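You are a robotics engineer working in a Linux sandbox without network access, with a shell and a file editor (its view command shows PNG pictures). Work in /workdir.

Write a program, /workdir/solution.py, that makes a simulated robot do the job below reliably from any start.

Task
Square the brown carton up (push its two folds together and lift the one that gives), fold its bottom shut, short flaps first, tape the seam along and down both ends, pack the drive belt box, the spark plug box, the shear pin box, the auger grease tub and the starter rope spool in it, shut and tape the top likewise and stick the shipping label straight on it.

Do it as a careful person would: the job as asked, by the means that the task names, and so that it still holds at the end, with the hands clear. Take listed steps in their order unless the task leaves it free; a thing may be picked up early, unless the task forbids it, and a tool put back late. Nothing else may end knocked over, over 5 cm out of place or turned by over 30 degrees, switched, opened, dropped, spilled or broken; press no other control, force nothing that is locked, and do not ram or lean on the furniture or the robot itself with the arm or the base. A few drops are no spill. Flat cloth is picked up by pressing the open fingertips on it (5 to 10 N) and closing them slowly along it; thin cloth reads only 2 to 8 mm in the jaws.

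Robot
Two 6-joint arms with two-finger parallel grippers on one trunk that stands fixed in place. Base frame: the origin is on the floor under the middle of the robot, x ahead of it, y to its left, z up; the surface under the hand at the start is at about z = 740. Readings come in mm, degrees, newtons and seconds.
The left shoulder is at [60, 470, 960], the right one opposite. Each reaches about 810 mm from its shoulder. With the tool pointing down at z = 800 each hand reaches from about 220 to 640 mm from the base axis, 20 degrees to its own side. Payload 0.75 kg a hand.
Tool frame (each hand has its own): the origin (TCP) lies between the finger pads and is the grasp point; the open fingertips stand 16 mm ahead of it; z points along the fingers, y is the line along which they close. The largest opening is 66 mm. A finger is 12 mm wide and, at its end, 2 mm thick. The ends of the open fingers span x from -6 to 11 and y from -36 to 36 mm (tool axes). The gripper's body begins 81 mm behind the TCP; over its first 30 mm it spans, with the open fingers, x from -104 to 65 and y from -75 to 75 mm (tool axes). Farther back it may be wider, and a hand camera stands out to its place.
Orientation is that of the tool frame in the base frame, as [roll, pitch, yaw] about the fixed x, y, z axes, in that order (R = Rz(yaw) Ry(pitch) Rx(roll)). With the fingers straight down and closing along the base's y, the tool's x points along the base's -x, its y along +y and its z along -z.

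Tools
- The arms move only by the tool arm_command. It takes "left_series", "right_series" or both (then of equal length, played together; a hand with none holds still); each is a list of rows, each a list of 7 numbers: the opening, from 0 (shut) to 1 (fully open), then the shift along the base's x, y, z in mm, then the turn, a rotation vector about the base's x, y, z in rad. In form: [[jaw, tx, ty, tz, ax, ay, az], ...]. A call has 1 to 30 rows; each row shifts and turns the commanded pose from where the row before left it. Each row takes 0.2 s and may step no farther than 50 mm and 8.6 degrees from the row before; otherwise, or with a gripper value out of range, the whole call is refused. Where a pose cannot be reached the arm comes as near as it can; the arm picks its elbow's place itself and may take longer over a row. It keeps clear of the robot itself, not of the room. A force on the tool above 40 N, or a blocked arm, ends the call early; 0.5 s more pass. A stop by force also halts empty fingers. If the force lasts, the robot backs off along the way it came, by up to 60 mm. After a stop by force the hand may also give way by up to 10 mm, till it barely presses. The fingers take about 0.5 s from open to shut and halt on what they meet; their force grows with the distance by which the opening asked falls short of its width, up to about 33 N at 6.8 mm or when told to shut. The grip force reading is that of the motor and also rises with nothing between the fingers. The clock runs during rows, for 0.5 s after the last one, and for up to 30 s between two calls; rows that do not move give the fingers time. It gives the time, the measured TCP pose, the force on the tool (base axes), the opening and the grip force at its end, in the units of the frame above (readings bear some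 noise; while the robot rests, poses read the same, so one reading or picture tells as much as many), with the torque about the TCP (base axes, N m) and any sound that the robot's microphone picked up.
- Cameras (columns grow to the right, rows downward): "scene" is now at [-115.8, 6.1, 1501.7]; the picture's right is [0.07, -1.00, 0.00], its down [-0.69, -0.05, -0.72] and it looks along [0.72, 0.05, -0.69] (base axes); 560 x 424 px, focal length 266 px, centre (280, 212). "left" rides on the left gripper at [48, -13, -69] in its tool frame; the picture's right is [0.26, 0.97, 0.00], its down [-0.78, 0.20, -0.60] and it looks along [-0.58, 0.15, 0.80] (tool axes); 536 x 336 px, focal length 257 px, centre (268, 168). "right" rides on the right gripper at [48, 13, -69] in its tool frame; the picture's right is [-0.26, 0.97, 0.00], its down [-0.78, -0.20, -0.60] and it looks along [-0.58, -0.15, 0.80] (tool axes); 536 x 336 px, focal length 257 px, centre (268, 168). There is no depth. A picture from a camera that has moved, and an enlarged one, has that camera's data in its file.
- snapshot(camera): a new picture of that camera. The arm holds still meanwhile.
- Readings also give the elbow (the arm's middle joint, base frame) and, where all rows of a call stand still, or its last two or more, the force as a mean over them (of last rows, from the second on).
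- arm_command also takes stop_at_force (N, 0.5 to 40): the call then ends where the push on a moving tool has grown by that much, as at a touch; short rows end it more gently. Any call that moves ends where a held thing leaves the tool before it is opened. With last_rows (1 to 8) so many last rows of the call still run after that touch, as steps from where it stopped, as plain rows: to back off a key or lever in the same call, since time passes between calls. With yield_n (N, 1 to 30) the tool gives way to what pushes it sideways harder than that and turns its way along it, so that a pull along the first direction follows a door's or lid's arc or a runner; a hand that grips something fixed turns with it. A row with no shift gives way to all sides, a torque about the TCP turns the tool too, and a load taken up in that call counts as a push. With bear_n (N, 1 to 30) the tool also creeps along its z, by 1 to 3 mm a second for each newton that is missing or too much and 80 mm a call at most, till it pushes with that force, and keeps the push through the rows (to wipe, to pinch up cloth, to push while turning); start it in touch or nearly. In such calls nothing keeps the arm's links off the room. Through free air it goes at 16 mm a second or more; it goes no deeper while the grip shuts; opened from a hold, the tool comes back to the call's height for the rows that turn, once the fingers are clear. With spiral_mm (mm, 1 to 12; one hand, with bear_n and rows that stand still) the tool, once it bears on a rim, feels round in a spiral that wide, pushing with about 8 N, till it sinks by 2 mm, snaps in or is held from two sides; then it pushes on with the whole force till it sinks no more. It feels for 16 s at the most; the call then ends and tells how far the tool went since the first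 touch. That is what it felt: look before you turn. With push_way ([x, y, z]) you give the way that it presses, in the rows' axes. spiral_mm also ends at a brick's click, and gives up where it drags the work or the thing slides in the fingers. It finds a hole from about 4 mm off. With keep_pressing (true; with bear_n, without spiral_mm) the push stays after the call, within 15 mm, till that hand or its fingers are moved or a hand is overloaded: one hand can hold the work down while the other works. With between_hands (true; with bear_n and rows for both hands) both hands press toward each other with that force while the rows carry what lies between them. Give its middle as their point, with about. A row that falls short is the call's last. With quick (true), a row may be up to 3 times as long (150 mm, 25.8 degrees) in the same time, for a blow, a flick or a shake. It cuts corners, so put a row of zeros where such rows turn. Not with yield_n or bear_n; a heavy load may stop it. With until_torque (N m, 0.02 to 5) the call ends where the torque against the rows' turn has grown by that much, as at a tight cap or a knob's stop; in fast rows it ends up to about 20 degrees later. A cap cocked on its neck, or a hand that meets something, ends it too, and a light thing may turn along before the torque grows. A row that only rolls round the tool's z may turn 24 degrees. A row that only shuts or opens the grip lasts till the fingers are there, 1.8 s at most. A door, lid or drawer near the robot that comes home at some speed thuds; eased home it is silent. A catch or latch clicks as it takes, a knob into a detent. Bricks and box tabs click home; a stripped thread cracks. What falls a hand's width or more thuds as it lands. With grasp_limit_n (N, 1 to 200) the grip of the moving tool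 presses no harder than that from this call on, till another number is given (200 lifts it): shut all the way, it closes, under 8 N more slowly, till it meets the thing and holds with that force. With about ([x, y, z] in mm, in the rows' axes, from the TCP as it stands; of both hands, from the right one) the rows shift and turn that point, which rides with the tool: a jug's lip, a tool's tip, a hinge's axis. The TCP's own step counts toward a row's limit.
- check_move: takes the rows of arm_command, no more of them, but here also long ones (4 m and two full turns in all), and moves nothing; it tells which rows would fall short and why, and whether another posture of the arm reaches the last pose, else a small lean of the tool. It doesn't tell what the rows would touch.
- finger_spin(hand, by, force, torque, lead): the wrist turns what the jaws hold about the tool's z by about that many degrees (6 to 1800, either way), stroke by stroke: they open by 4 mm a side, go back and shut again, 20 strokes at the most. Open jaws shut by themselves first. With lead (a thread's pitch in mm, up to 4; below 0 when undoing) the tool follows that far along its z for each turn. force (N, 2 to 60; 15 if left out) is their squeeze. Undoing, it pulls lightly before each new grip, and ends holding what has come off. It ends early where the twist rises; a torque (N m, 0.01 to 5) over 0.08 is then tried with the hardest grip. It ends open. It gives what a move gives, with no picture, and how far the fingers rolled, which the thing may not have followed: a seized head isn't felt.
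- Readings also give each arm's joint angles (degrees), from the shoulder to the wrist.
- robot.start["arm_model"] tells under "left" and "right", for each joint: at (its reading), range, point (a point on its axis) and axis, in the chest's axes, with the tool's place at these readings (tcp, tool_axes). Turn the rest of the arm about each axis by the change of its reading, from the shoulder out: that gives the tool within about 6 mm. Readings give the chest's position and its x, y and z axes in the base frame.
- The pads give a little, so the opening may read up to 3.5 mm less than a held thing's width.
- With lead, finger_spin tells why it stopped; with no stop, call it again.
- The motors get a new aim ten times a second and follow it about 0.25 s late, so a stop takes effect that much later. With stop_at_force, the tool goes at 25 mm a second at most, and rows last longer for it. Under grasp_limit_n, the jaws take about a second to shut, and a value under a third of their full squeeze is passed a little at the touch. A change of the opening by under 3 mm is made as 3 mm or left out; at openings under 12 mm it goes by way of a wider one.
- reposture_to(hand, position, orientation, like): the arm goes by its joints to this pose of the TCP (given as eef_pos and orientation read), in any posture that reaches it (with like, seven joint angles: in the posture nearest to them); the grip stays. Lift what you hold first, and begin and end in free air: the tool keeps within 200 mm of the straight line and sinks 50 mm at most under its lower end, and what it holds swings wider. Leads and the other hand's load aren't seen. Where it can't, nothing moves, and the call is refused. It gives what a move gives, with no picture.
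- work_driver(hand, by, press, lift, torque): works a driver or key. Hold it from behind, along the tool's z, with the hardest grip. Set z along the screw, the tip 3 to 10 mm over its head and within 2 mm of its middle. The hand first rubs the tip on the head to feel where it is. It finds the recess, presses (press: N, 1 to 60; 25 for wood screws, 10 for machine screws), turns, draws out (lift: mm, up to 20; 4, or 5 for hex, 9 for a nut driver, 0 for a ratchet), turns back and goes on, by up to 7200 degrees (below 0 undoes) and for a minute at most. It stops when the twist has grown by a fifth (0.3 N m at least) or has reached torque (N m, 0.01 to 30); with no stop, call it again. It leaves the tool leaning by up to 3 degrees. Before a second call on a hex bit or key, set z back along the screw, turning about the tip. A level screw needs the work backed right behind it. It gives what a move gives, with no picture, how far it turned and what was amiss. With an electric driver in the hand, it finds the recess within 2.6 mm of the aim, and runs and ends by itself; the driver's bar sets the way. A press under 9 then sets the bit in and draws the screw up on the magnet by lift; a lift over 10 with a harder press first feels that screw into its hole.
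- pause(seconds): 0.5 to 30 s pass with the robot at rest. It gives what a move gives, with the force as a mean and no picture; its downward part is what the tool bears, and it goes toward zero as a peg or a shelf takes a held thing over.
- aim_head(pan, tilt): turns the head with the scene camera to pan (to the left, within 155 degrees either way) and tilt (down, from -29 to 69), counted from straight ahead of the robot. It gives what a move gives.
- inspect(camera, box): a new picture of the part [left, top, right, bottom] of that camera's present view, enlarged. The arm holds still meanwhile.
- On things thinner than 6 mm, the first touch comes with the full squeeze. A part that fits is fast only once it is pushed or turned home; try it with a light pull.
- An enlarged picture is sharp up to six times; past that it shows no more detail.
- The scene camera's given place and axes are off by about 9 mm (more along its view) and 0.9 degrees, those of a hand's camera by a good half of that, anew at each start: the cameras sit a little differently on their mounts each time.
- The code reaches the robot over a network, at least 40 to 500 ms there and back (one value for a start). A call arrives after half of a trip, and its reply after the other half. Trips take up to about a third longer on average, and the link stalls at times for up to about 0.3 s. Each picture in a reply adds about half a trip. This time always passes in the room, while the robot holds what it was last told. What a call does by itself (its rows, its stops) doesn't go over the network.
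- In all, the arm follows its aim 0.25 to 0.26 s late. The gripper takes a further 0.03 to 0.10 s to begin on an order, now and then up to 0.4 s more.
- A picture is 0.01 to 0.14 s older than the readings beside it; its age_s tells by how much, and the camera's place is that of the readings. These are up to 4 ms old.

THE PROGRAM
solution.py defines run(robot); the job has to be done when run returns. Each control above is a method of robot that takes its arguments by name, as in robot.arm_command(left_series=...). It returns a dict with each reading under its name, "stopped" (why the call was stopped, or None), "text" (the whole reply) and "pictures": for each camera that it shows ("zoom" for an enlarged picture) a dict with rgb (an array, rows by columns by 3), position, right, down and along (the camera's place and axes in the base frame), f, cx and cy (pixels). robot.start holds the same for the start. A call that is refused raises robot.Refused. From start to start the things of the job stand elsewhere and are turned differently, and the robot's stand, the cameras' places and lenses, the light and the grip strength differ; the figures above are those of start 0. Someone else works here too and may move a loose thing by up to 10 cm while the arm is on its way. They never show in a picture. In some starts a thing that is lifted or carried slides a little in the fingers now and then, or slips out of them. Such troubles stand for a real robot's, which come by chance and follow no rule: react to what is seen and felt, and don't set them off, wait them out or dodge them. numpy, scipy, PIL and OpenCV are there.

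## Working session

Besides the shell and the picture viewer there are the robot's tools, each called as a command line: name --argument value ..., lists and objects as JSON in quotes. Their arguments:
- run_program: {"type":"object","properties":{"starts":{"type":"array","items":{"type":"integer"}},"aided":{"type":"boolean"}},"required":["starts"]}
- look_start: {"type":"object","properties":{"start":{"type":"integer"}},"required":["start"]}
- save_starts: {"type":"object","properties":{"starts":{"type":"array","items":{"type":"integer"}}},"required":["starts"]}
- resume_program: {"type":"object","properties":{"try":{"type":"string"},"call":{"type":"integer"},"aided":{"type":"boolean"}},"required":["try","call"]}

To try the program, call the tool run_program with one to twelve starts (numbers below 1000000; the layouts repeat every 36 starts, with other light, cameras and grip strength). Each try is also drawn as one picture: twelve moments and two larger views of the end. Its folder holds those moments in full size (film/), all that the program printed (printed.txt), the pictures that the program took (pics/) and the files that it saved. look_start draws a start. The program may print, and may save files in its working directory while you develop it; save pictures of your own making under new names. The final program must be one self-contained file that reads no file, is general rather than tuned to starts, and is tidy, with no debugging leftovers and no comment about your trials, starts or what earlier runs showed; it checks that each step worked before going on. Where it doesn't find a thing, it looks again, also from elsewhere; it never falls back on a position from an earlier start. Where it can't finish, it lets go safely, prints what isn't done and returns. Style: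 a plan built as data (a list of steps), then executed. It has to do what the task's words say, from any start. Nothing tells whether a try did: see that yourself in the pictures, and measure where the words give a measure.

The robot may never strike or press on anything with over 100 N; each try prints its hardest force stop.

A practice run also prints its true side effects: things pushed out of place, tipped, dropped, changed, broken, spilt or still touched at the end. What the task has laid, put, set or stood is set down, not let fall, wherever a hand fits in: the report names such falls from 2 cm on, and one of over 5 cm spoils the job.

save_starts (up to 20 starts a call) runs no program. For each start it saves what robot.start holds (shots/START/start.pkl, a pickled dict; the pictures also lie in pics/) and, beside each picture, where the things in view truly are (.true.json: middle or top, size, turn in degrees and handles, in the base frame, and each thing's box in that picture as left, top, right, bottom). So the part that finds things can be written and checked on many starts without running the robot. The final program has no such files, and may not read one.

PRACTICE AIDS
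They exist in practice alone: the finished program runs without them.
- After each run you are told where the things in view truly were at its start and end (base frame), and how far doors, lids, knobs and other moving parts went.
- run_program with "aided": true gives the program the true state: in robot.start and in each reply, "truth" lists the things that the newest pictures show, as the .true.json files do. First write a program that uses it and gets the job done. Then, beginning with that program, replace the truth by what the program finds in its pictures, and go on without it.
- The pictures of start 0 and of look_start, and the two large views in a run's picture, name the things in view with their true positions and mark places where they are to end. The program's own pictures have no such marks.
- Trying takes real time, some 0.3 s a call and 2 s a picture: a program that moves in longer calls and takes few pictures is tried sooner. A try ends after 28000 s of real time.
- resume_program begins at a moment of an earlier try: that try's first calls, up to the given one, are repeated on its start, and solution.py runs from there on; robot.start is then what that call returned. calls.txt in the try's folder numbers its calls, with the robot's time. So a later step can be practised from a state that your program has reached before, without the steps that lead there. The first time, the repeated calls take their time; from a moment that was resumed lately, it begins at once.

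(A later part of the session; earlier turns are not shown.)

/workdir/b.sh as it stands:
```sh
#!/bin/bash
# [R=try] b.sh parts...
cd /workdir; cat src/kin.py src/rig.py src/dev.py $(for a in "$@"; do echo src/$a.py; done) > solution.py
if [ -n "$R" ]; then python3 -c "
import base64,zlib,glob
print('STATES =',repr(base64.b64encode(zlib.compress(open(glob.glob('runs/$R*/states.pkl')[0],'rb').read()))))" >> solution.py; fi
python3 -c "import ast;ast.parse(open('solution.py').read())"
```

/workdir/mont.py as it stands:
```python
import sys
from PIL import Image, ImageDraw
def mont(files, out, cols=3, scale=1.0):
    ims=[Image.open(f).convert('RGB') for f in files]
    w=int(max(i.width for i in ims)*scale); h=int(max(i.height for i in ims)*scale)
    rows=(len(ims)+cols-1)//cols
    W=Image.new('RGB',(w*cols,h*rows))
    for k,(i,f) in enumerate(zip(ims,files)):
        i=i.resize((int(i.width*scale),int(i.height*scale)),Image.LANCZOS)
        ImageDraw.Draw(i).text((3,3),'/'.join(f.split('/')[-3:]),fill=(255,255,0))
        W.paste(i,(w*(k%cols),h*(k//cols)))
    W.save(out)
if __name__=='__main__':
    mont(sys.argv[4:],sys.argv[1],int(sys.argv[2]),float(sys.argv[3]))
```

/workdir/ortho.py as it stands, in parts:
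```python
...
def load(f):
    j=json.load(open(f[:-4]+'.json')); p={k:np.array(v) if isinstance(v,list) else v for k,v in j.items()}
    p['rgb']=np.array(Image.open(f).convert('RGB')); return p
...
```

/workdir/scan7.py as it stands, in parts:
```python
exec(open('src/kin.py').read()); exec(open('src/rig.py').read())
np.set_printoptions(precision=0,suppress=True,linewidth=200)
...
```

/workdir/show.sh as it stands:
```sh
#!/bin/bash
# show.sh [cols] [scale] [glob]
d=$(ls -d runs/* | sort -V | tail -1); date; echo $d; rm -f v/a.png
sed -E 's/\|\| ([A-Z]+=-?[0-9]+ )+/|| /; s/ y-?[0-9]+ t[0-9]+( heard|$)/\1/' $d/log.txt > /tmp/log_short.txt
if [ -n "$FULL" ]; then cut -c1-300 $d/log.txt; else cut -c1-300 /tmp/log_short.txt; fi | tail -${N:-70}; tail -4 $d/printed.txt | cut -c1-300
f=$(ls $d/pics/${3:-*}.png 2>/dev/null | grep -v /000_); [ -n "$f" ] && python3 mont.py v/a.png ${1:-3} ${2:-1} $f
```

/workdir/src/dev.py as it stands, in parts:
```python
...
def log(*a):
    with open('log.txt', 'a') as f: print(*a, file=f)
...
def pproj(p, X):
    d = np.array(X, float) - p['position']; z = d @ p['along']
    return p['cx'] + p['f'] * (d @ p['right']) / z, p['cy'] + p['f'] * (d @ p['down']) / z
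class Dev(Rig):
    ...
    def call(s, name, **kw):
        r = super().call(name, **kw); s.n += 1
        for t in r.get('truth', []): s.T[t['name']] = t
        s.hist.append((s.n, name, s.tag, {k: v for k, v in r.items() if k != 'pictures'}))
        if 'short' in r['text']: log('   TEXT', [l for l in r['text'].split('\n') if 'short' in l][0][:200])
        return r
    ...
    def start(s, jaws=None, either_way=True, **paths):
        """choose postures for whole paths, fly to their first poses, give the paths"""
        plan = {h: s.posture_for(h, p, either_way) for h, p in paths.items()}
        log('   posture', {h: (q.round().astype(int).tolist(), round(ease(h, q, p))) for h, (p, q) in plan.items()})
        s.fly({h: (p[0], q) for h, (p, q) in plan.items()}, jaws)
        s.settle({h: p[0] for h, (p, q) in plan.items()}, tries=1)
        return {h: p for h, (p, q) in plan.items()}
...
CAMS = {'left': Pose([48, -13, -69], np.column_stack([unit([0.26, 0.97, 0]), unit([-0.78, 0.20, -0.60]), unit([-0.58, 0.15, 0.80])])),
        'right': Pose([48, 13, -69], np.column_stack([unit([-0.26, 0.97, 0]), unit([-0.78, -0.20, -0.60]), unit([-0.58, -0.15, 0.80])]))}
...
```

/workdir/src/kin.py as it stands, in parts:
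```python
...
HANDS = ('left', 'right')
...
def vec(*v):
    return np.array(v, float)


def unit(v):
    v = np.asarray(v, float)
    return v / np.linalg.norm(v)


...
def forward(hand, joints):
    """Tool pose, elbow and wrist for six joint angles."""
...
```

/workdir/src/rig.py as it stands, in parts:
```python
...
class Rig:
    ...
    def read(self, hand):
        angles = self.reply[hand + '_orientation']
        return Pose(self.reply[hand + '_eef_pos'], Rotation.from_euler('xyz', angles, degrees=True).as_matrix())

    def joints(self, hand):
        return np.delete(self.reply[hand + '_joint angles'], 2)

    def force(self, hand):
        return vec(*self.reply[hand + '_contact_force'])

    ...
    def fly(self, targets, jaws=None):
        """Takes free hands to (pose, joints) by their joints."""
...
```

```bash
cd /workdir; ./show.sh 3 1 | grep -v "^#"
```

```text
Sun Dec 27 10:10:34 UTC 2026
runs/075_start22
state of 406.3
   posture {'left': ([56, 38, 50, 0, 91, -161], 14)}
[ 0.8 -0.6 -0. ] [-0.8  0.6  0. ]
   tip in carton [-16.   -1.6  -8.3] carton [0. 0. 0.] 143.1 lean [ -0.7   0.5 -57. ]
   tip in carton [-17.8  -0.3 -43.9] carton [0. 0. 0.] 143.1 lean [  0.1  -0.2 -57. ]
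   tip in carton [-18.1   0.2 -63.6] carton [ 0. -0.  0.] 143.1 lean [  0.1  -0.  -57. ]
   tip in carton [-18.7   2.7 -77.6] carton [-0.4 -2.8  0. ] 143.1 lean [  0.   0. -57.]
   tip in carton [-16.5  11.8 -79.8] carton [-2.4 -1.8  0. ] 143.1 lean [ -0.1  -0.1 -57. ]
   tip in carton [-14.4  13.1 -78.5] carton [-4.8 11.   0. ] 141.1 lean [ -0.    0.2 -57. ]
   tip in carton [-12.9  12.3 -77.4] carton [-7.5 21.9  0. ] 139.5 lean [  0.2  -0.3 -57. ]
   tip in carton [ -6.7   5.2 -82.6] carton [-11.1  10.    0. ] 142.3 lean [  0.3   0.1 -57. ]
   tip in carton [ -1.4   3.9 -78.4] carton [-17.5 -16.6   0. ] 146.8 lean [  0.2   0.1 -57. ]
   tip in carton [ -4.9   2.5 -77.8] carton [-14.5 -26.1   0. ] 144.7 lean [ -0.3  -0.1 -57. ]
   tip in carton [ -2.7   3.  -77.4] carton [-15.9 -37.6   0. ] 146.5 lean [ -0.1   0.2 -57. ]
   tip in carton [ -3.1  14.5 -73.9] carton [-15.9 -17.6   0. ] 146.5 lean [ -0.1  -0.2 -57. ]
   tip in carton [ -2.    4.8 -80.4] carton [  9.1 -18.2   0. ] 144.4 lean [  0.3   0.1 -57. ]
   tip in carton [ -2.4   4.  -77.2] carton [ 27.2 -19.1   0. ] 145.2 lean [ -0.1   0.1 -57. ]
   tip in carton [ -1.9   4.8 -76.5] carton [ 43.  -20.5   0. ] 146.0 lean [ -0.1  -0.2 -57. ]
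   tip in carton [-46.5   8.7 -77.7] carton [ 29.7 -21.7   0. ] 144.7 lean [ -0.3   0.3 -57. ]
   tip in carton [-46.2   8.9 -79.6] carton [  1.6 -24.6   0. ] 142.7 lean [  0.2  -0.1 -57. ]
   tip in carton [-45.9  10.2 -79.2] carton [-18.  -25.6   0. ] 141.5 lean [  0.1  -0.1 -57. ]
   tip in carton [-46.6   9.7 -78. ] carton [-32.5 -25.6   0. ] 141.9 lean [  0.   -0.1 -57. ]
                ~~~~~~~~~^^^^^^^^^^^^^^^^^^^^^^^^^^^^^^^^^^^^^^^^^^^^^^^^^^^^^^^^^^^^^^
  File "solution.py", line 250, in rows
    raise Stuck(f'the {hand} hand cannot reach {np.round(pose.p)}')
<run_path>.Stuck: the left hand cannot reach [415.   4. 925.]
```

View /workdir/v/a.png

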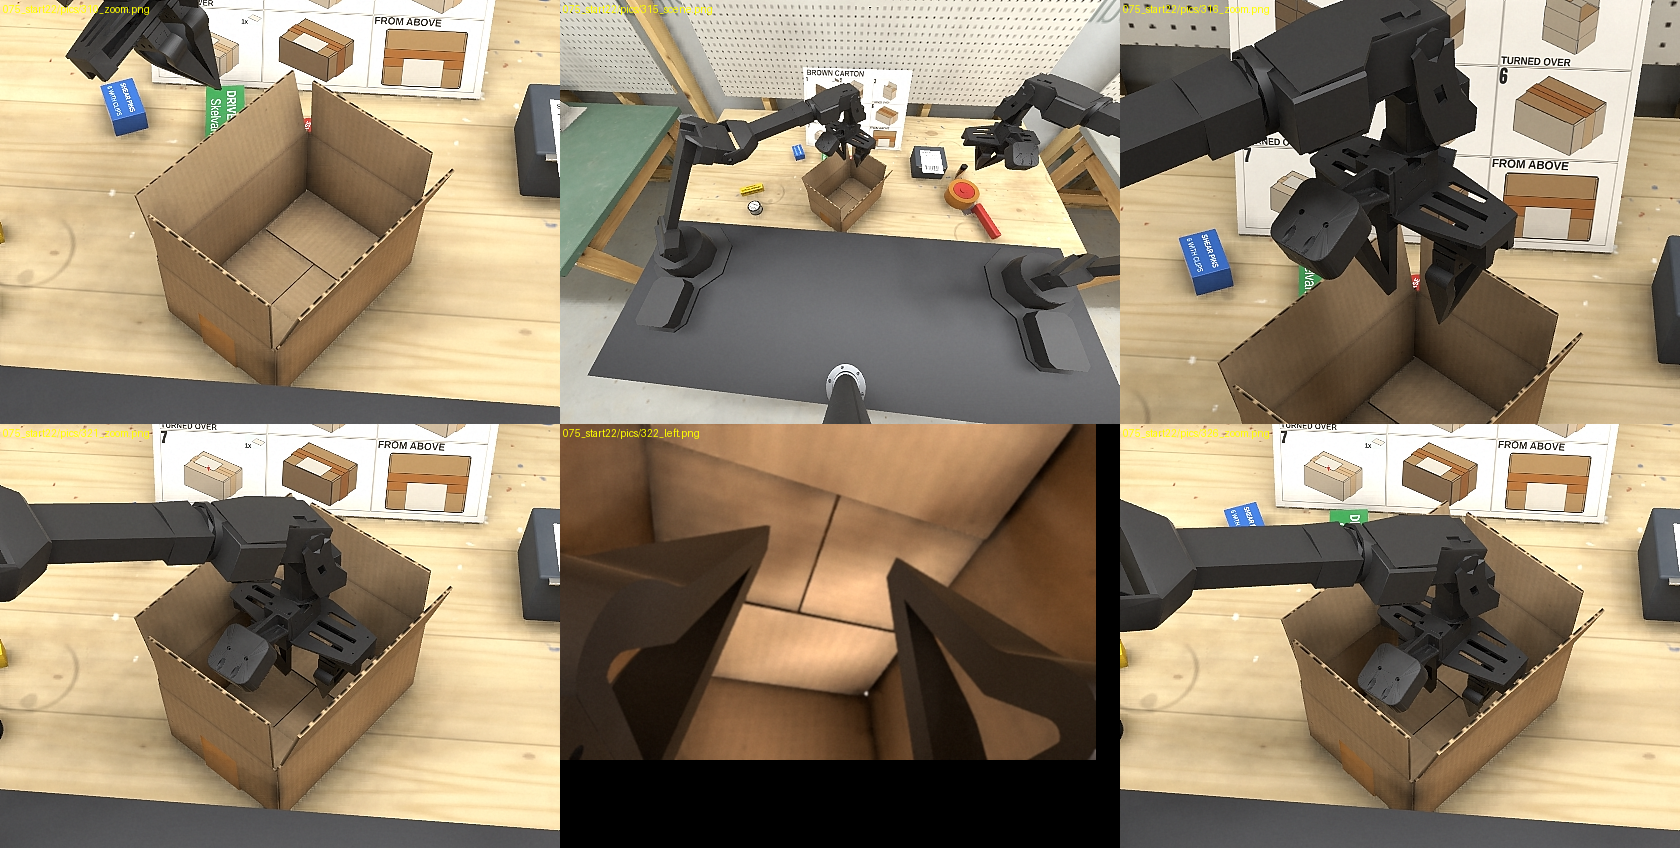

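```bash
cd /workdir; cat ortho.py; cat mont.py; python3 mont.py v/a.png 4 0.72 $(for k in 0 3 5 8 12 15 17 20 24 27 31 34; do ls shots/$k/pics/*scene.png; done); cat shots/0/pics/000_scene.json; echo; cat shots/0/pics/000_left.json
```

```text
import json,numpy as np,cv2
from PIL import Image
def load(f):
    j=json.load(open(f[:-4]+'.json')); p={k:np.array(v) if isinstance(v,list) else v for k,v in j.items()}
    p['rgb']=np.array(Image.open(f).convert('RGB')); return p
def proj(p,X):
    d=np.asarray(X,float)-p['position']; z=d@p['along']
    return np.stack([p['cx']+p['f']*(d@p['right'])/z,p['cy']+p['f']*(d@p['down'])/z],-1)
def ortho(p,c,z,xr,yr,k=2,yaw=0,grid=20):
    """rows: forward decreasing, cols: left decreasing"""
    a=np.arange(xr[1],xr[0],-1/k); s=np.arange(yr[1],yr[0],-1/k)
    A,S=np.meshgrid(a,s,indexing='ij'); cy,sy=np.cos(np.radians(yaw)),np.sin(np.radians(yaw))
    X=np.stack([c[0]+A*cy-S*sy,c[1]+A*sy+S*cy,A*0+z],-1)
    uv=proj(p,X).astype(np.float32)
    im=cv2.remap(p['rgb'],uv[...,0]-.5,uv[...,1]-.5,cv2.INTER_CUBIC)
    ov=im.copy()
    for v in range(-400,400,grid):
        r=int((xr[1]-v)*k); cv2.line(ov,(0,r),(9999,r),(255,255,255),1); cv2.putText(im,str(v),(0,r),0,.35,(0,0,255))
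        q=int((yr[1]-v)*k); cv2.line(ov,(q,0),(q,9999),(255,255,255),1); cv2.putText(im,str(v),(q,10),0,.3,(0,0,255))
    return cv2.addWeighted(im,.75,ov,.25,0)
import sys
from PIL import Image, ImageDraw
def mont(files, out, cols=3, scale=1.0):
    ims=[Image.open(f).convert('RGB') for f in files]
    w=int(max(i.width for i in ims)*scale); h=int(max(i.height for i in ims)*scale)
    rows=(len(ims)+cols-1)//cols
    W=Image.new('RGB',(w*cols,h*rows))
    for k,(i,f) in enumerate(zip(ims,files)):
        i=i.resize((int(i.width*scale),int(i.height*scale)),Image.LANCZOS)
        ImageDraw.Draw(i).text((3,3),'/'.join(f.split('/')[-3:]),fill=(255,255,0))
        W.paste(i,(w*(k%cols),h*(k//cols)))
    W.save(out)
if __name__=='__main__':
    mont(sys.argv[4:],sys.argv[1],int(sys.argv[2]),float(sys.argv[3]))
{"position": [-115.8, 6.1, 1501.7], "right": [0.0651, -0.9979, 0.0], "down": [-0.6924, -0.0452, -0.7201], "along": [0.7186, 0.0469, -0.6938], "f": 266.2, "cx": 280.0, "cy": 212.0, "age_s": 0.026}
{"position": [326.8, 296.9, 1077.3], "right": [-0.2541, 0.9671, 0.0055], "down": [0.7794, 0.2014, 0.5933], "along": [0.5727, 0.1551, -0.805], "f": 257.0, "cx": 268.0, "cy": 168.0, "age_s": 0.015}
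```

View /workdir/v/a.png

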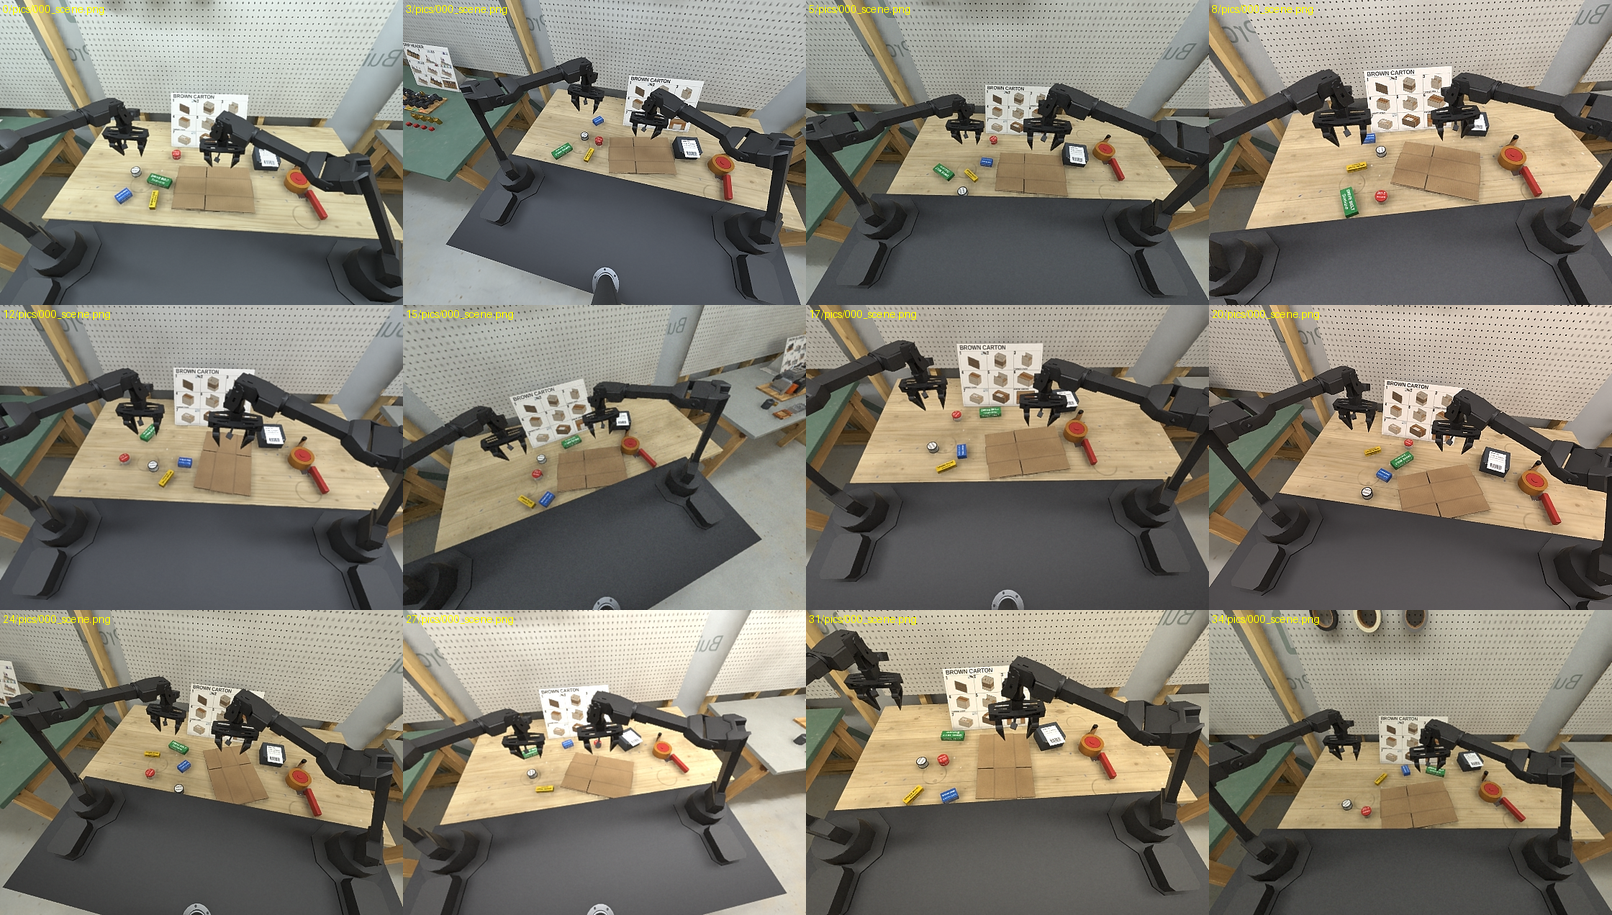

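```bash
cd /workdir; cat > src/c1.py <<'E'
def balls(hand, q, width=66):
    P, elbow, wrist = forward(hand, q)
    f = [[sx * (3 + .42 * min(d, 60)), sy * (width / 2 + .445 * min(d, 70)), 16 - d] for d in (3, 30, 60) for sx in (-1, 1) for sy in (-1, 1)]
    t = [[x, y, -96] for x in (-28, 28) for y in (-75, 75)] + [[-104, y, -96] for y in (-22, 22)] + [[65, 0, -80], [0, 0, -200]]
    return np.r_[P @ np.array(f + t, float), [(elbow + wrist) / 2 - 35 * Z, wrist - 40 * Z]]
def safe(hand, q):
    c = balls(hand, q); s = 1 if hand == 'left' else -1
    return c[:, 2].min() > 875 and c[:, 0].max() < 660 and (s * c[:, 1]).min() > -200 and np.hypot(c[:, 0] - 60, c[:, 1] - 470 * s).min() > 150 and c[:, 0].min() > 90
def sample(hand, rng, sign, n):
    out = []; s = 1 if hand == 'left' else -1
    while len(out) < n:
        q = vec(rng.uniform(0, 80), rng.uniform(-25, 60), rng.uniform(35, 140), rng.uniform(-100, 100), sign * rng.uniform(15, 100), rng.uniform(-165, 165))
        if not safe(hand, q): continue
        C = forward(hand, q)[0] @ CAMS[hand]; d = unit(C.R @ vec(0, -0.25, 1))
        if d[2] > -0.65: continue
        t = (C.p[2] - 740) / -d[2]; g = C.p + t * d
        if 190 < t < 430 and 290 < g[0] < 620 and -330 < g[1] < 520: out.append(q)
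    return out
def run(robot):
    b = Dev(robot); rng = np.random.default_rng(1); data = dict(start={k: v for k, v in robot.start.items() if k != 'pictures'}, scene=[], hand=[])
    home = vec(5, -15, 110, 0, 80, 0)
    b.fly({h: (forward(h, home)[0], home) for h in HANDS})
    b.call('aim_head', pan=0, tilt=52)
    p = b.call('snapshot', camera='scene')['pictures']['scene']; data['whole'] = p; data['truth'] = dict(b.T)
    for x in (330, 580):
        for y in (480, 160, -160, -480):
            u, v = pproj(p, [x, y, 740]); w = p['f'] * 0.21
            data['scene'].append(b.call('inspect', camera='scene', box=[int(u - w), int(v - w * .757), int(u + w), int(v + w * .757)])['pictures']['zoom'])
    data['truth'].update(b.T)
    for h in HANDS:
        for sign, n in ((1, 34), (-1, 14)):
            todo = sample(h, rng, sign, n)
            if sign < 0:
                b.fly({h: (forward(h, home)[0], home)}); q = vec(15, -15, 110, 0, -30, 0); b.fly({h: (forward(h, q)[0], q)})
            while todo:
                now = b.joints(h); todo.sort(key=lambda q: np.abs(q - now).max())
                k = next((i for i, q in enumerate(todo) if all(safe(h, now + (q - now) * t) for t in np.linspace(0.1, 1, 10))), None)
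                if k is None: break
                q = todo.pop(k); b.fly({h: (forward(h, q)[0], q)})
                r = b.call('snapshot', camera=h)
                data['hand'].append(dict(hand=h, before=now, q=b.joints(h), read=(b.read(h).p, b.read(h).R), pic=r['pictures'][h], force=b.force(h)))
        q = vec(15, -15, 110, 0, -30, 0); b.fly({h: (forward(h, q)[0], q)}); b.fly({h: (forward(h, home)[0], home)})
    pickle.dump(data, open('data.pkl', 'wb'))
E
./b.sh c1; python3 mock.py 22; wc -l /tmp/mock/log.txt
```

```text
start {'l.slack': 10, 'l.q4': 16, 'r.slack': 12, 'r.q4': 16}
time 401 tags 1
106 /tmp/mock/log.txt
```

run_program --starts '[22,3,17,34]' --aided true

```text
start 22: the program ran to its end; ended at 412 s after 221 calls; force stops 0; side effects: none; picture: runs/076_start22/film.png
truly, at the start (base frame, mm): drive belt box middle [562.0, 139.0, 753.0], turned -174.0 degrees; brown carton inside top [325.0, 70.0, 818.0], turned -90.0 degrees; spark plug box middle [374.0, 417.0, 752.0], turned 113.0 degrees; shear pin box middle [587.0, 270.0, 754.0], turned -155.0 degrees; auger grease tub middle [540.0, 34.0, 758.0], turned -16.0 degrees; starter rope spool middle [289.0, 379.0, 755.0], turned -103.0 degrees; shipping label middle [515.0, -275.0, 815.0], turned -90.0 degrees; brown carton back bottom flap middle [281.0, -80.0, 751.0], turned to 0.0 degrees (shut 90.0, open 0.0); brown carton back wall middle [370.0, -80.0, 751.0], turned to 178.0 degrees (shut 90.0, open 0.0); brown carton front bottom flap middle [281.0, 70.0, 742.0], turned to 0.0 degrees (shut 90.0, open 0.0); brown carton left bottom flap middle [285.0, 105.0, 748.0], turned to 0.0 degrees (shut 90.0, open 0.0); brown carton back top flap middle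 [459.0, -80.0, 751.0], turned to 0.0 degrees (shut 90.0, open 0.0); brown carton left wall middle [370.0, 105.0, 748.0], turned to 2.0 degrees (shut 90.0, open 0.0); brown carton front top flap middle [459.0, 70.0, 742.0], turned to 0.0 degrees (shut 90.0, open 0.0); brown carton left top flap middle [455.0, 105.0, 748.0], turned to 0.0 degrees (shut 90.0, open 0.0); label feeder middle [541.0, -275.0, 777.0], turned -90.0 degrees
truly, at the end (base frame, mm): drive belt box middle [562.0, 139.0, 753.0], turned -174.0 degrees; brown carton inside top [325.0, 70.0, 818.0], turned -90.0 degrees; spark plug box middle [374.0, 417.0, 752.0], turned 113.0 degrees; shear pin box middle [587.0, 270.0, 754.0], turned -155.0 degrees; auger grease tub middle [540.0, 34.0, 758.0], turned -16.0 degrees; starter rope spool middle [289.0, 379.0, 755.0], turned -103.0 degrees; shipping label middle [515.0, -275.0, 815.0], turned -90.0 degrees; red tape gun middle [374.0, -416.0, 769.0], turned 10.0 degrees; label feeder middle [541.0, -275.0, 777.0], turned -90.0 degrees; brown carton right wall middle [370.0, -115.0, 744.0], turned to 2.0 degrees (shut 90.0, open 0.0); brown carton left wall middle [370.0, 105.0, 748.0], turned to 2.0 degrees (shut 90.0, open 0.0); brown carton left bottom flap middle [285.0, 105.0, 748.0], turned to 0.0 degrees (shut 90.0, open 0.0)
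truly, parts that move: brown carton back bottom flap turns from 90 (shut) to 0 (open) degrees: 0 at the start, 0 to 0 on the way, 0 at the end; brown carton back wall turns from 90 (shut) to 0 (open) degrees: 178 at the start, 178 to 178 on the way, 178 at the end; brown carton front bottom flap turns from 90 (shut) to 0 (open) degrees: 0 at the start, 0 to 0 on the way, 0 at the end; brown carton left bottom flap turns from 90 (shut) to 0 (open) degrees: 0 at the start, 0 to 0 on the way, 0 at the end; brown carton back top flap turns from 90 (shut) to 0 (open) degrees: 0 at the start, 0 to 0 on the way, 0 at the end; brown carton left wall turns from 90 (shut) to 0 (open) degrees: 2 at the start, 2 to 2 on the way, 2 at the end; brown carton front top flap turns from 90 (shut) to 0 (open) degrees: 0 at the start, 0 to 0 on the way, 0 at the end; brown carton left top flap turns from 90 (shut) to 0 (open) degrees: 0 at the start, 0 to 0 on the way, 0 at the end

start 3: the program ran to its end; ended at 405 s after 221 calls; force stops 0; side effects: none; picture: runs/076_start3/film.png
truly, at the start (base frame, mm): drive belt box middle [306.0, 386.0, 753.0], turned 144.0 degrees; brown carton inside top [338.0, 1.0, 818.0], turned -78.0 degrees; spark plug box middle [317.0, 224.0, 752.0], turned -9.0 degrees; shear pin box middle [594.0, 245.0, 754.0], turned 140.0 degrees; auger grease tub middle [424.0, 194.0, 758.0], turned -105.0 degrees; starter rope spool middle [443.0, 292.0, 755.0], turned -46.0 degrees; shipping label middle [451.0, -316.0, 815.0], turned -80.0 degrees; brown carton front bottom flap middle [295.0, -9.0, 742.0], turned to 0.0 degrees (shut 90.0, open 0.0); brown carton left wall middle [374.0, 45.0, 748.0], turned to 2.0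 degrees (shut 90.0, open 0.0); brown carton left bottom flap middle [291.0, 26.0, 748.0], turned to 0.0 degrees (shut 90.0, open 0.0); brown carton back wall middle [414.0, -136.0, 751.0], turned to 178.0 degrees (shut 90.0, open 0.0); brown carton back bottom flap middle [327.0, -155.0, 751.0], turned to 0.0 degrees (shut 90.0, open 0.0); brown carton front top flap middle [469.0, 29.0, 742.0], turned to 0.0 degrees (shut 90.0, open 0.0); brown carton left top flap middle [457.0, 63.0, 748.0], turned to 0.0 degrees (shut 90.0, open 0.0); brown carton back top flap middle [501.0, -117.0, 751.0], turned to 0.0 degrees (shut 90.0, open 0.0); label feeder middle [477.0, -311.0, 777.0], turned -80.0 degrees
truly, at the end (base frame, mm): drive belt box middle [306.0, 386.0, 753.0], turned 144.0 degrees; brown carton inside top [338.0, 1.0, 818.0], turned -78.0 degrees; spark plug box middle [317.0, 224.0, 752.0], turned -9.0 degrees; shear pin box middle [594.0, 245.0, 754.0], turned 140.0 degrees; auger grease tub middle [424.0, 194.0, 758.0], turned -105.0 degrees; starter rope spool middle [443.0, 292.0, 755.0], turned -46.0 degrees; shipping label middle [451.0, -316.0, 815.0], turned -80.0 degrees; red tape gun middle [378.0, -494.0, 769.0], turned -6.0 degrees; label feeder middle [477.0, -311.0, 777.0], turned -80.0 degrees; brown carton right wall middle [421.0, -171.0, 744.0], turned to 2.0 degrees (shut 90.0, open 0.0); brown carton back bottom flap middle [327.0, -155.0, 751.0], turned to 0.0 degrees (shut 90.0, open 0.0); brown carton back wall middle [414.0, -136.0, 751.0], turned to 178.0 degrees (shut 90.0, open 0.0)
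truly, parts that move: brown carton front bottom flap turns from 90 (shut) to 0 (open) degrees: 0 at the start, 0 to 0 on the way, 0 at the end; brown carton left wall turns from 90 (shut) to 0 (open) degrees: 2 at the start, 2 to 2 on the way, 2 at the end; brown carton left bottom flap turns from 90 (shut) to 0 (open) degrees: 0 at the start, 0 to 0 on the way, 0 at the end; brown carton back wall turns from 90 (shut) to 0 (open) degrees: 178 at the start, 178 to 178 on the way, 178 at the end; brown carton back bottom flap turns from 90 (shut) to 0 (open) degrees: 0 at the start, 0 to 0 on the way, 0 at the end; brown carton front top flap turns from 90 (shut) to 0 (open) degrees: 0 at the start, 0 to 0 on the way, 0 at the end; brown carton left top flap turns from 90 (shut) to 0 (open) degrees: 0 at the start, 0 to 0 on the way, 0 at the end; brown carton back top flap turns from 90 (shut) to 0 (open) degrees: 0 at the start, 0 to 0 on the way, 0 at the end

start 17: the program ran to its end; ended at 421 s after 221 calls; force stops 0; side effects: none; picture: runs/076_start17/film.png
truly, at the start (base frame, mm): drive belt box middle [622.0, 79.0, 753.0], turned -84.0 degrees; brown carton inside top [322.0, -25.0, 818.0], turned -83.0 degrees; spark plug box middle [289.0, 264.0, 752.0], turned -65.0 degrees; shear pin box middle [369.0, 203.0, 754.0], turned -173.0 degrees; auger grease tub middle [590.0, 252.0, 758.0], turned 149.0 degrees; starter rope spool middle [393.0, 343.0, 755.0], turned -142.0 degrees; shipping label middle [653.0, -327.0, 815.0], turned -82.0 degrees; brown carton back bottom flap middle [298.0, -179.0, 751.0], turned to 0.0 degrees (shut 90.0, open 0.0); brown carton back wall middle [386.0, -167.0, 751.0], turned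 to 178.0 degrees (shut 90.0, open 0.0); brown carton front bottom flap middle [278.0, -30.0, 742.0], turned to 0.0 degrees (shut 90.0, open 0.0); brown carton left bottom flap middle [278.0, 5.0, 748.0], turned to 0.0 degrees (shut 90.0, open 0.0); brown carton left wall middle [362.0, 16.0, 748.0], turned to 2.0 degrees (shut 90.0, open 0.0); brown carton back top flap middle [474.0, -156.0, 751.0], turned to 0.0 degrees (shut 90.0, open 0.0); brown carton front top flap middle [454.0, -7.0, 742.0], turned to 0.0 degrees (shut 90.0, open 0.0); brown carton left top flap middle [446.0, 27.0, 748.0], turned to 0.0 degrees (shut 90.0, open 0.0); red tape gun middle [436.0, -359.0, 769.0], turned 6.0 degrees
truly, at the end (base frame, mm): brown carton middle [366.0, -19.0, 742.0], turned -83.0 degrees; drive belt box middle [622.0, 79.0, 753.0], turned -84.0 degrees; brown carton inside top [322.0, -25.0, 818.0], turned -83.0 degrees; spark plug box middle [289.0, 264.0, 752.0], turned -65.0 degrees; shear pin box middle [369.0, 203.0, 754.0], turned -173.0 degrees; auger grease tub middle [590.0, 252.0, 758.0], turned 149.0 degrees; starter rope spool middle [393.0, 343.0, 755.0], turned -142.0 degrees; shipping label middle [653.0, -327.0, 815.0], turned -82.0 degrees; red tape gun middle [436.0, -359.0, 769.0], turned 6.0 degrees; brown carton right wall middle [390.0, -203.0, 744.0], turned to 2.0 degrees (shut 90.0, open 0.0); brown carton back bottom flap middle [298.0, -179.0, 751.0], turned to 0.0 degrees (shut 90.0, open 0.0); brown carton back wall middle [386.0, -167.0, 751.0], turned to 178.0 degrees (shut 90.0, open 0.0); brown carton right top flap middle [474.0, -191.0, 744.0], turned to -0.0 degrees (shut 90.0, open 0.0); brown carton back top flap middle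 [474.0, -156.0, 751.0], turned to 0.0 degrees (shut 90.0, open 0.0); label feeder middle [679.0, -323.0, 777.0], turned -82.0 degrees
truly, parts that move: brown carton back bottom flap turns from 90 (shut) to 0 (open) degrees: 0 at the start, 0 to 0 on the way, 0 at the end; brown carton back wall turns from 90 (shut) to 0 (open) degrees: 178 at the start, 178 to 178 on the way, 178 at the end; brown carton front bottom flap turns from 90 (shut) to 0 (open) degrees: 0 at the start, 0 to 0 on the way, 0 at the end; brown carton left bottom flap turns from 90 (shut) to 0 (open) degrees: 0 at the start, 0 to 0 on the way, 0 at the end; brown carton left wall turns from 90 (shut) to 0 (open) degrees: 2 at the start, 2 to 2 on the way, 2 at the end; brown carton back top flap turns from 90 (shut) to 0 (open) degrees: 0 at the start, 0 to 0 on the way, 0 at the end; brown carton front top flap turns from 90 (shut) to 0 (open) degrees: 0 at the start, 0 to 0 on the way, 0 at the end; brown carton left top flap turns from 90 (shut) to 0 (open) degrees: 0 at the start, 0 to 0 on the way, 0 at the end

start 34: the program ran to its end; ended at 396 s after 221 calls; force stops 0; side effects: none; picture: runs/076_start34/film.png
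truly, at the start (base frame, mm): drive belt box middle [572.0, -156.0, 753.0], turned -109.0 degrees; brown carton inside top [291.0, 36.0, 818.0], turned -81.0 degrees; spark plug box middle [510.0, 172.0, 752.0], turned -34.0 degrees; shear pin box middle [578.0, 28.0, 754.0], turned 19.0 degrees; auger grease tub middle [292.0, 214.0, 758.0], turned 110.0 degrees; starter rope spool middle [336.0, 323.0, 755.0], turned 145.0 degrees; shipping label middle [610.0, -383.0, 815.0], turned -80.0 degrees; brown carton back wall middle [359.0, -104.0, 751.0], turned to 178.0 degrees (shut 90.0, open 0.0); brown carton back bottom flap middle [271.0, -119.0, 751.0], turned to 0.0 degrees (shut 90.0, open 0.0); brown carton back top flap middle [446.0, -90.0, 751.0], turned to 0.0 degrees (shut 90.0, open 0.0); brown carton left wall middle [329.0, 78.0, 748.0], turned to 2.0 degrees (shut 90.0, open 0.0); brown carton front bottom flap middle [247.0, 29.0, 742.0], turned to 0.0 degrees (shut 90.0, open 0.0); brown carton front top flap middle [423.0, 58.0, 742.0], turned to 0.0 degrees (shut 90.0, open 0.0); brown carton left bottom flap middle [245.0, 65.0, 748.0], turned to 0.0 degrees (shut 90.0, open 0.0); brown carton left top flap middle [413.0, 92.0, 748.0], turned to 0.0 degrees (shut 90.0, open 0.0); leaflet middle [741.0, -17.0, 873.0], turned -92.0 degrees
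truly, at the end (base frame, mm): drive belt box middle [572.0, -156.0, 753.0], turned -109.0 degrees; brown carton inside top [291.0, 36.0, 818.0], turned -81.0 degrees; spark plug box middle [510.0, 172.0, 752.0], turned -34.0 degrees; shear pin box middle [578.0, 28.0, 754.0], turned 19.0 degrees; auger grease tub middle [292.0, 214.0, 758.0], turned 110.0 degrees; starter rope spool middle [336.0, 323.0, 755.0], turned 145.0 degrees; shipping label middle [610.0, -383.0, 815.0], turned -80.0 degrees; red tape gun middle [376.0, -452.0, 769.0], turned 24.0 degrees; label feeder middle [635.0, -378.0, 777.0], turned -80.0 degrees; brown carton right wall middle [364.0, -139.0, 744.0], turned to 2.0 degrees (shut 90.0, open 0.0); brown carton back bottom flap middle [271.0, -119.0, 751.0], turned to 0.0 degrees (shut 90.0, open 0.0); brown carton right top flap middle [448.0, -126.0, 744.0], turned to -0.0 degrees (shut 90.0, open 0.0); brown carton back wall middle [359.0, -104.0, 751.0], turned to 178.0 degrees (shut 90.0, open 0.0)
truly, parts that move: brown carton back wall turns from 90 (shut) to 0 (open) degrees: 178 at the start, 178 to 178 on the way, 178 at the end; brown carton back bottom flap turns from 90 (shut) to 0 (open) degrees: 0 at the start, 0 to 0 on the way, 0 at the end; brown carton back top flap turns from 90 (shut) to 0 (open) degrees: 0 at the start, 0 to 0 on the way, 0 at the end; brown carton left wall turns from 90 (shut) to 0 (open) degrees: 2 at the start, 2 to 2 on the way, 2 at the end; brown carton front bottom flap turns from 90 (shut) to 0 (open) degrees: 0 at the start, 0 to 0 on the way, 0 at the end; brown carton front top flap turns from 90 (shut) to 0 (open) degrees: 0 at the start, 0 to 0 on the way, 0 at the end; brown carton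 left bottom flap turns from 90 (shut) to 0 (open) degrees: 0 at the start, 0 to 0 on the way, 0 at the end; brown carton left top flap turns from 90 (shut) to 0 (open) degrees: 0 at the start, 0 to 0 on the way, 0 at the end
```

```bash
cd /workdir; cat > cal0.py <<'E'
import pickle,numpy as np,cv2,sys
exec(open('src/kin.py').read())
D=pickle.load(open('runs/076_start34/data.pkl','rb'))
print([(p['rgb'].shape,round(p['f']),round(p['cx']),round(p['cy']),np.round(p['along'],3).tolist()) for p in D['scene'][:3]], D['whole']['position'], len(D['hand']))
def proj(p,P):
    d=P-np.array(p['position']); z=d@p['along']
    return np.stack([p['cx']+p['f']*(d@p['right'])/z,p['cy']+p['f']*(d@p['down'])/z],-1),z
xs=np.arange(760,180,-1.); ys=np.arange(700,-700,-1.); G=np.stack([*np.meshgrid(xs,ys,indexing='ij'),np.full((len(xs),len(ys)),740.)],-1)
def ortho(p):
    uv,z=proj(p,G); uv[z<=0]=-9; uv=uv.astype(np.float32)-.5
    return cv2.remap(p['rgb'],uv[...,0],uv[...,1],cv2.INTER_LINEAR)
M=np.zeros(G.shape,np.uint8)
for p in D['scene']:
    o=ortho(p); m=cv2.erode(np.uint8(o.max(-1)>0),np.ones((5,5)))>0; M[m]=o[m]
def bp(o):
    g=np.log(o.astype(np.float32).mean(-1)+5); return np.clip(128+1500*(cv2.GaussianBlur(g,(0,0),1.2)-cv2.GaussianBlur(g,(0,0),6)),0,255).astype(np.uint8)[...,None].repeat(3,-1)
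H=np.zeros_like(M)
for i in (3,60):
    o=ortho(D['hand'][i]['pic']); m=o.max(-1)>0; H[m]=o[m]
cv2.imwrite('v/a.png',np.vstack([M,bp(M),bp(H)])[...,::-1])
E
python3 cal0.py
```

```text
[((424, 560, 3), 1331, 1018, 58, [0.616, 0.001, -0.788]), ((424, 560, 3), 1323, 525, 59, [0.616, 0.001, -0.788]), ((424, 560, 3), 1337, 35, 54, [0.616, 0.001, -0.788])] [-1.2400e+02  1.0000e-01  1.4895e+03] 96
```

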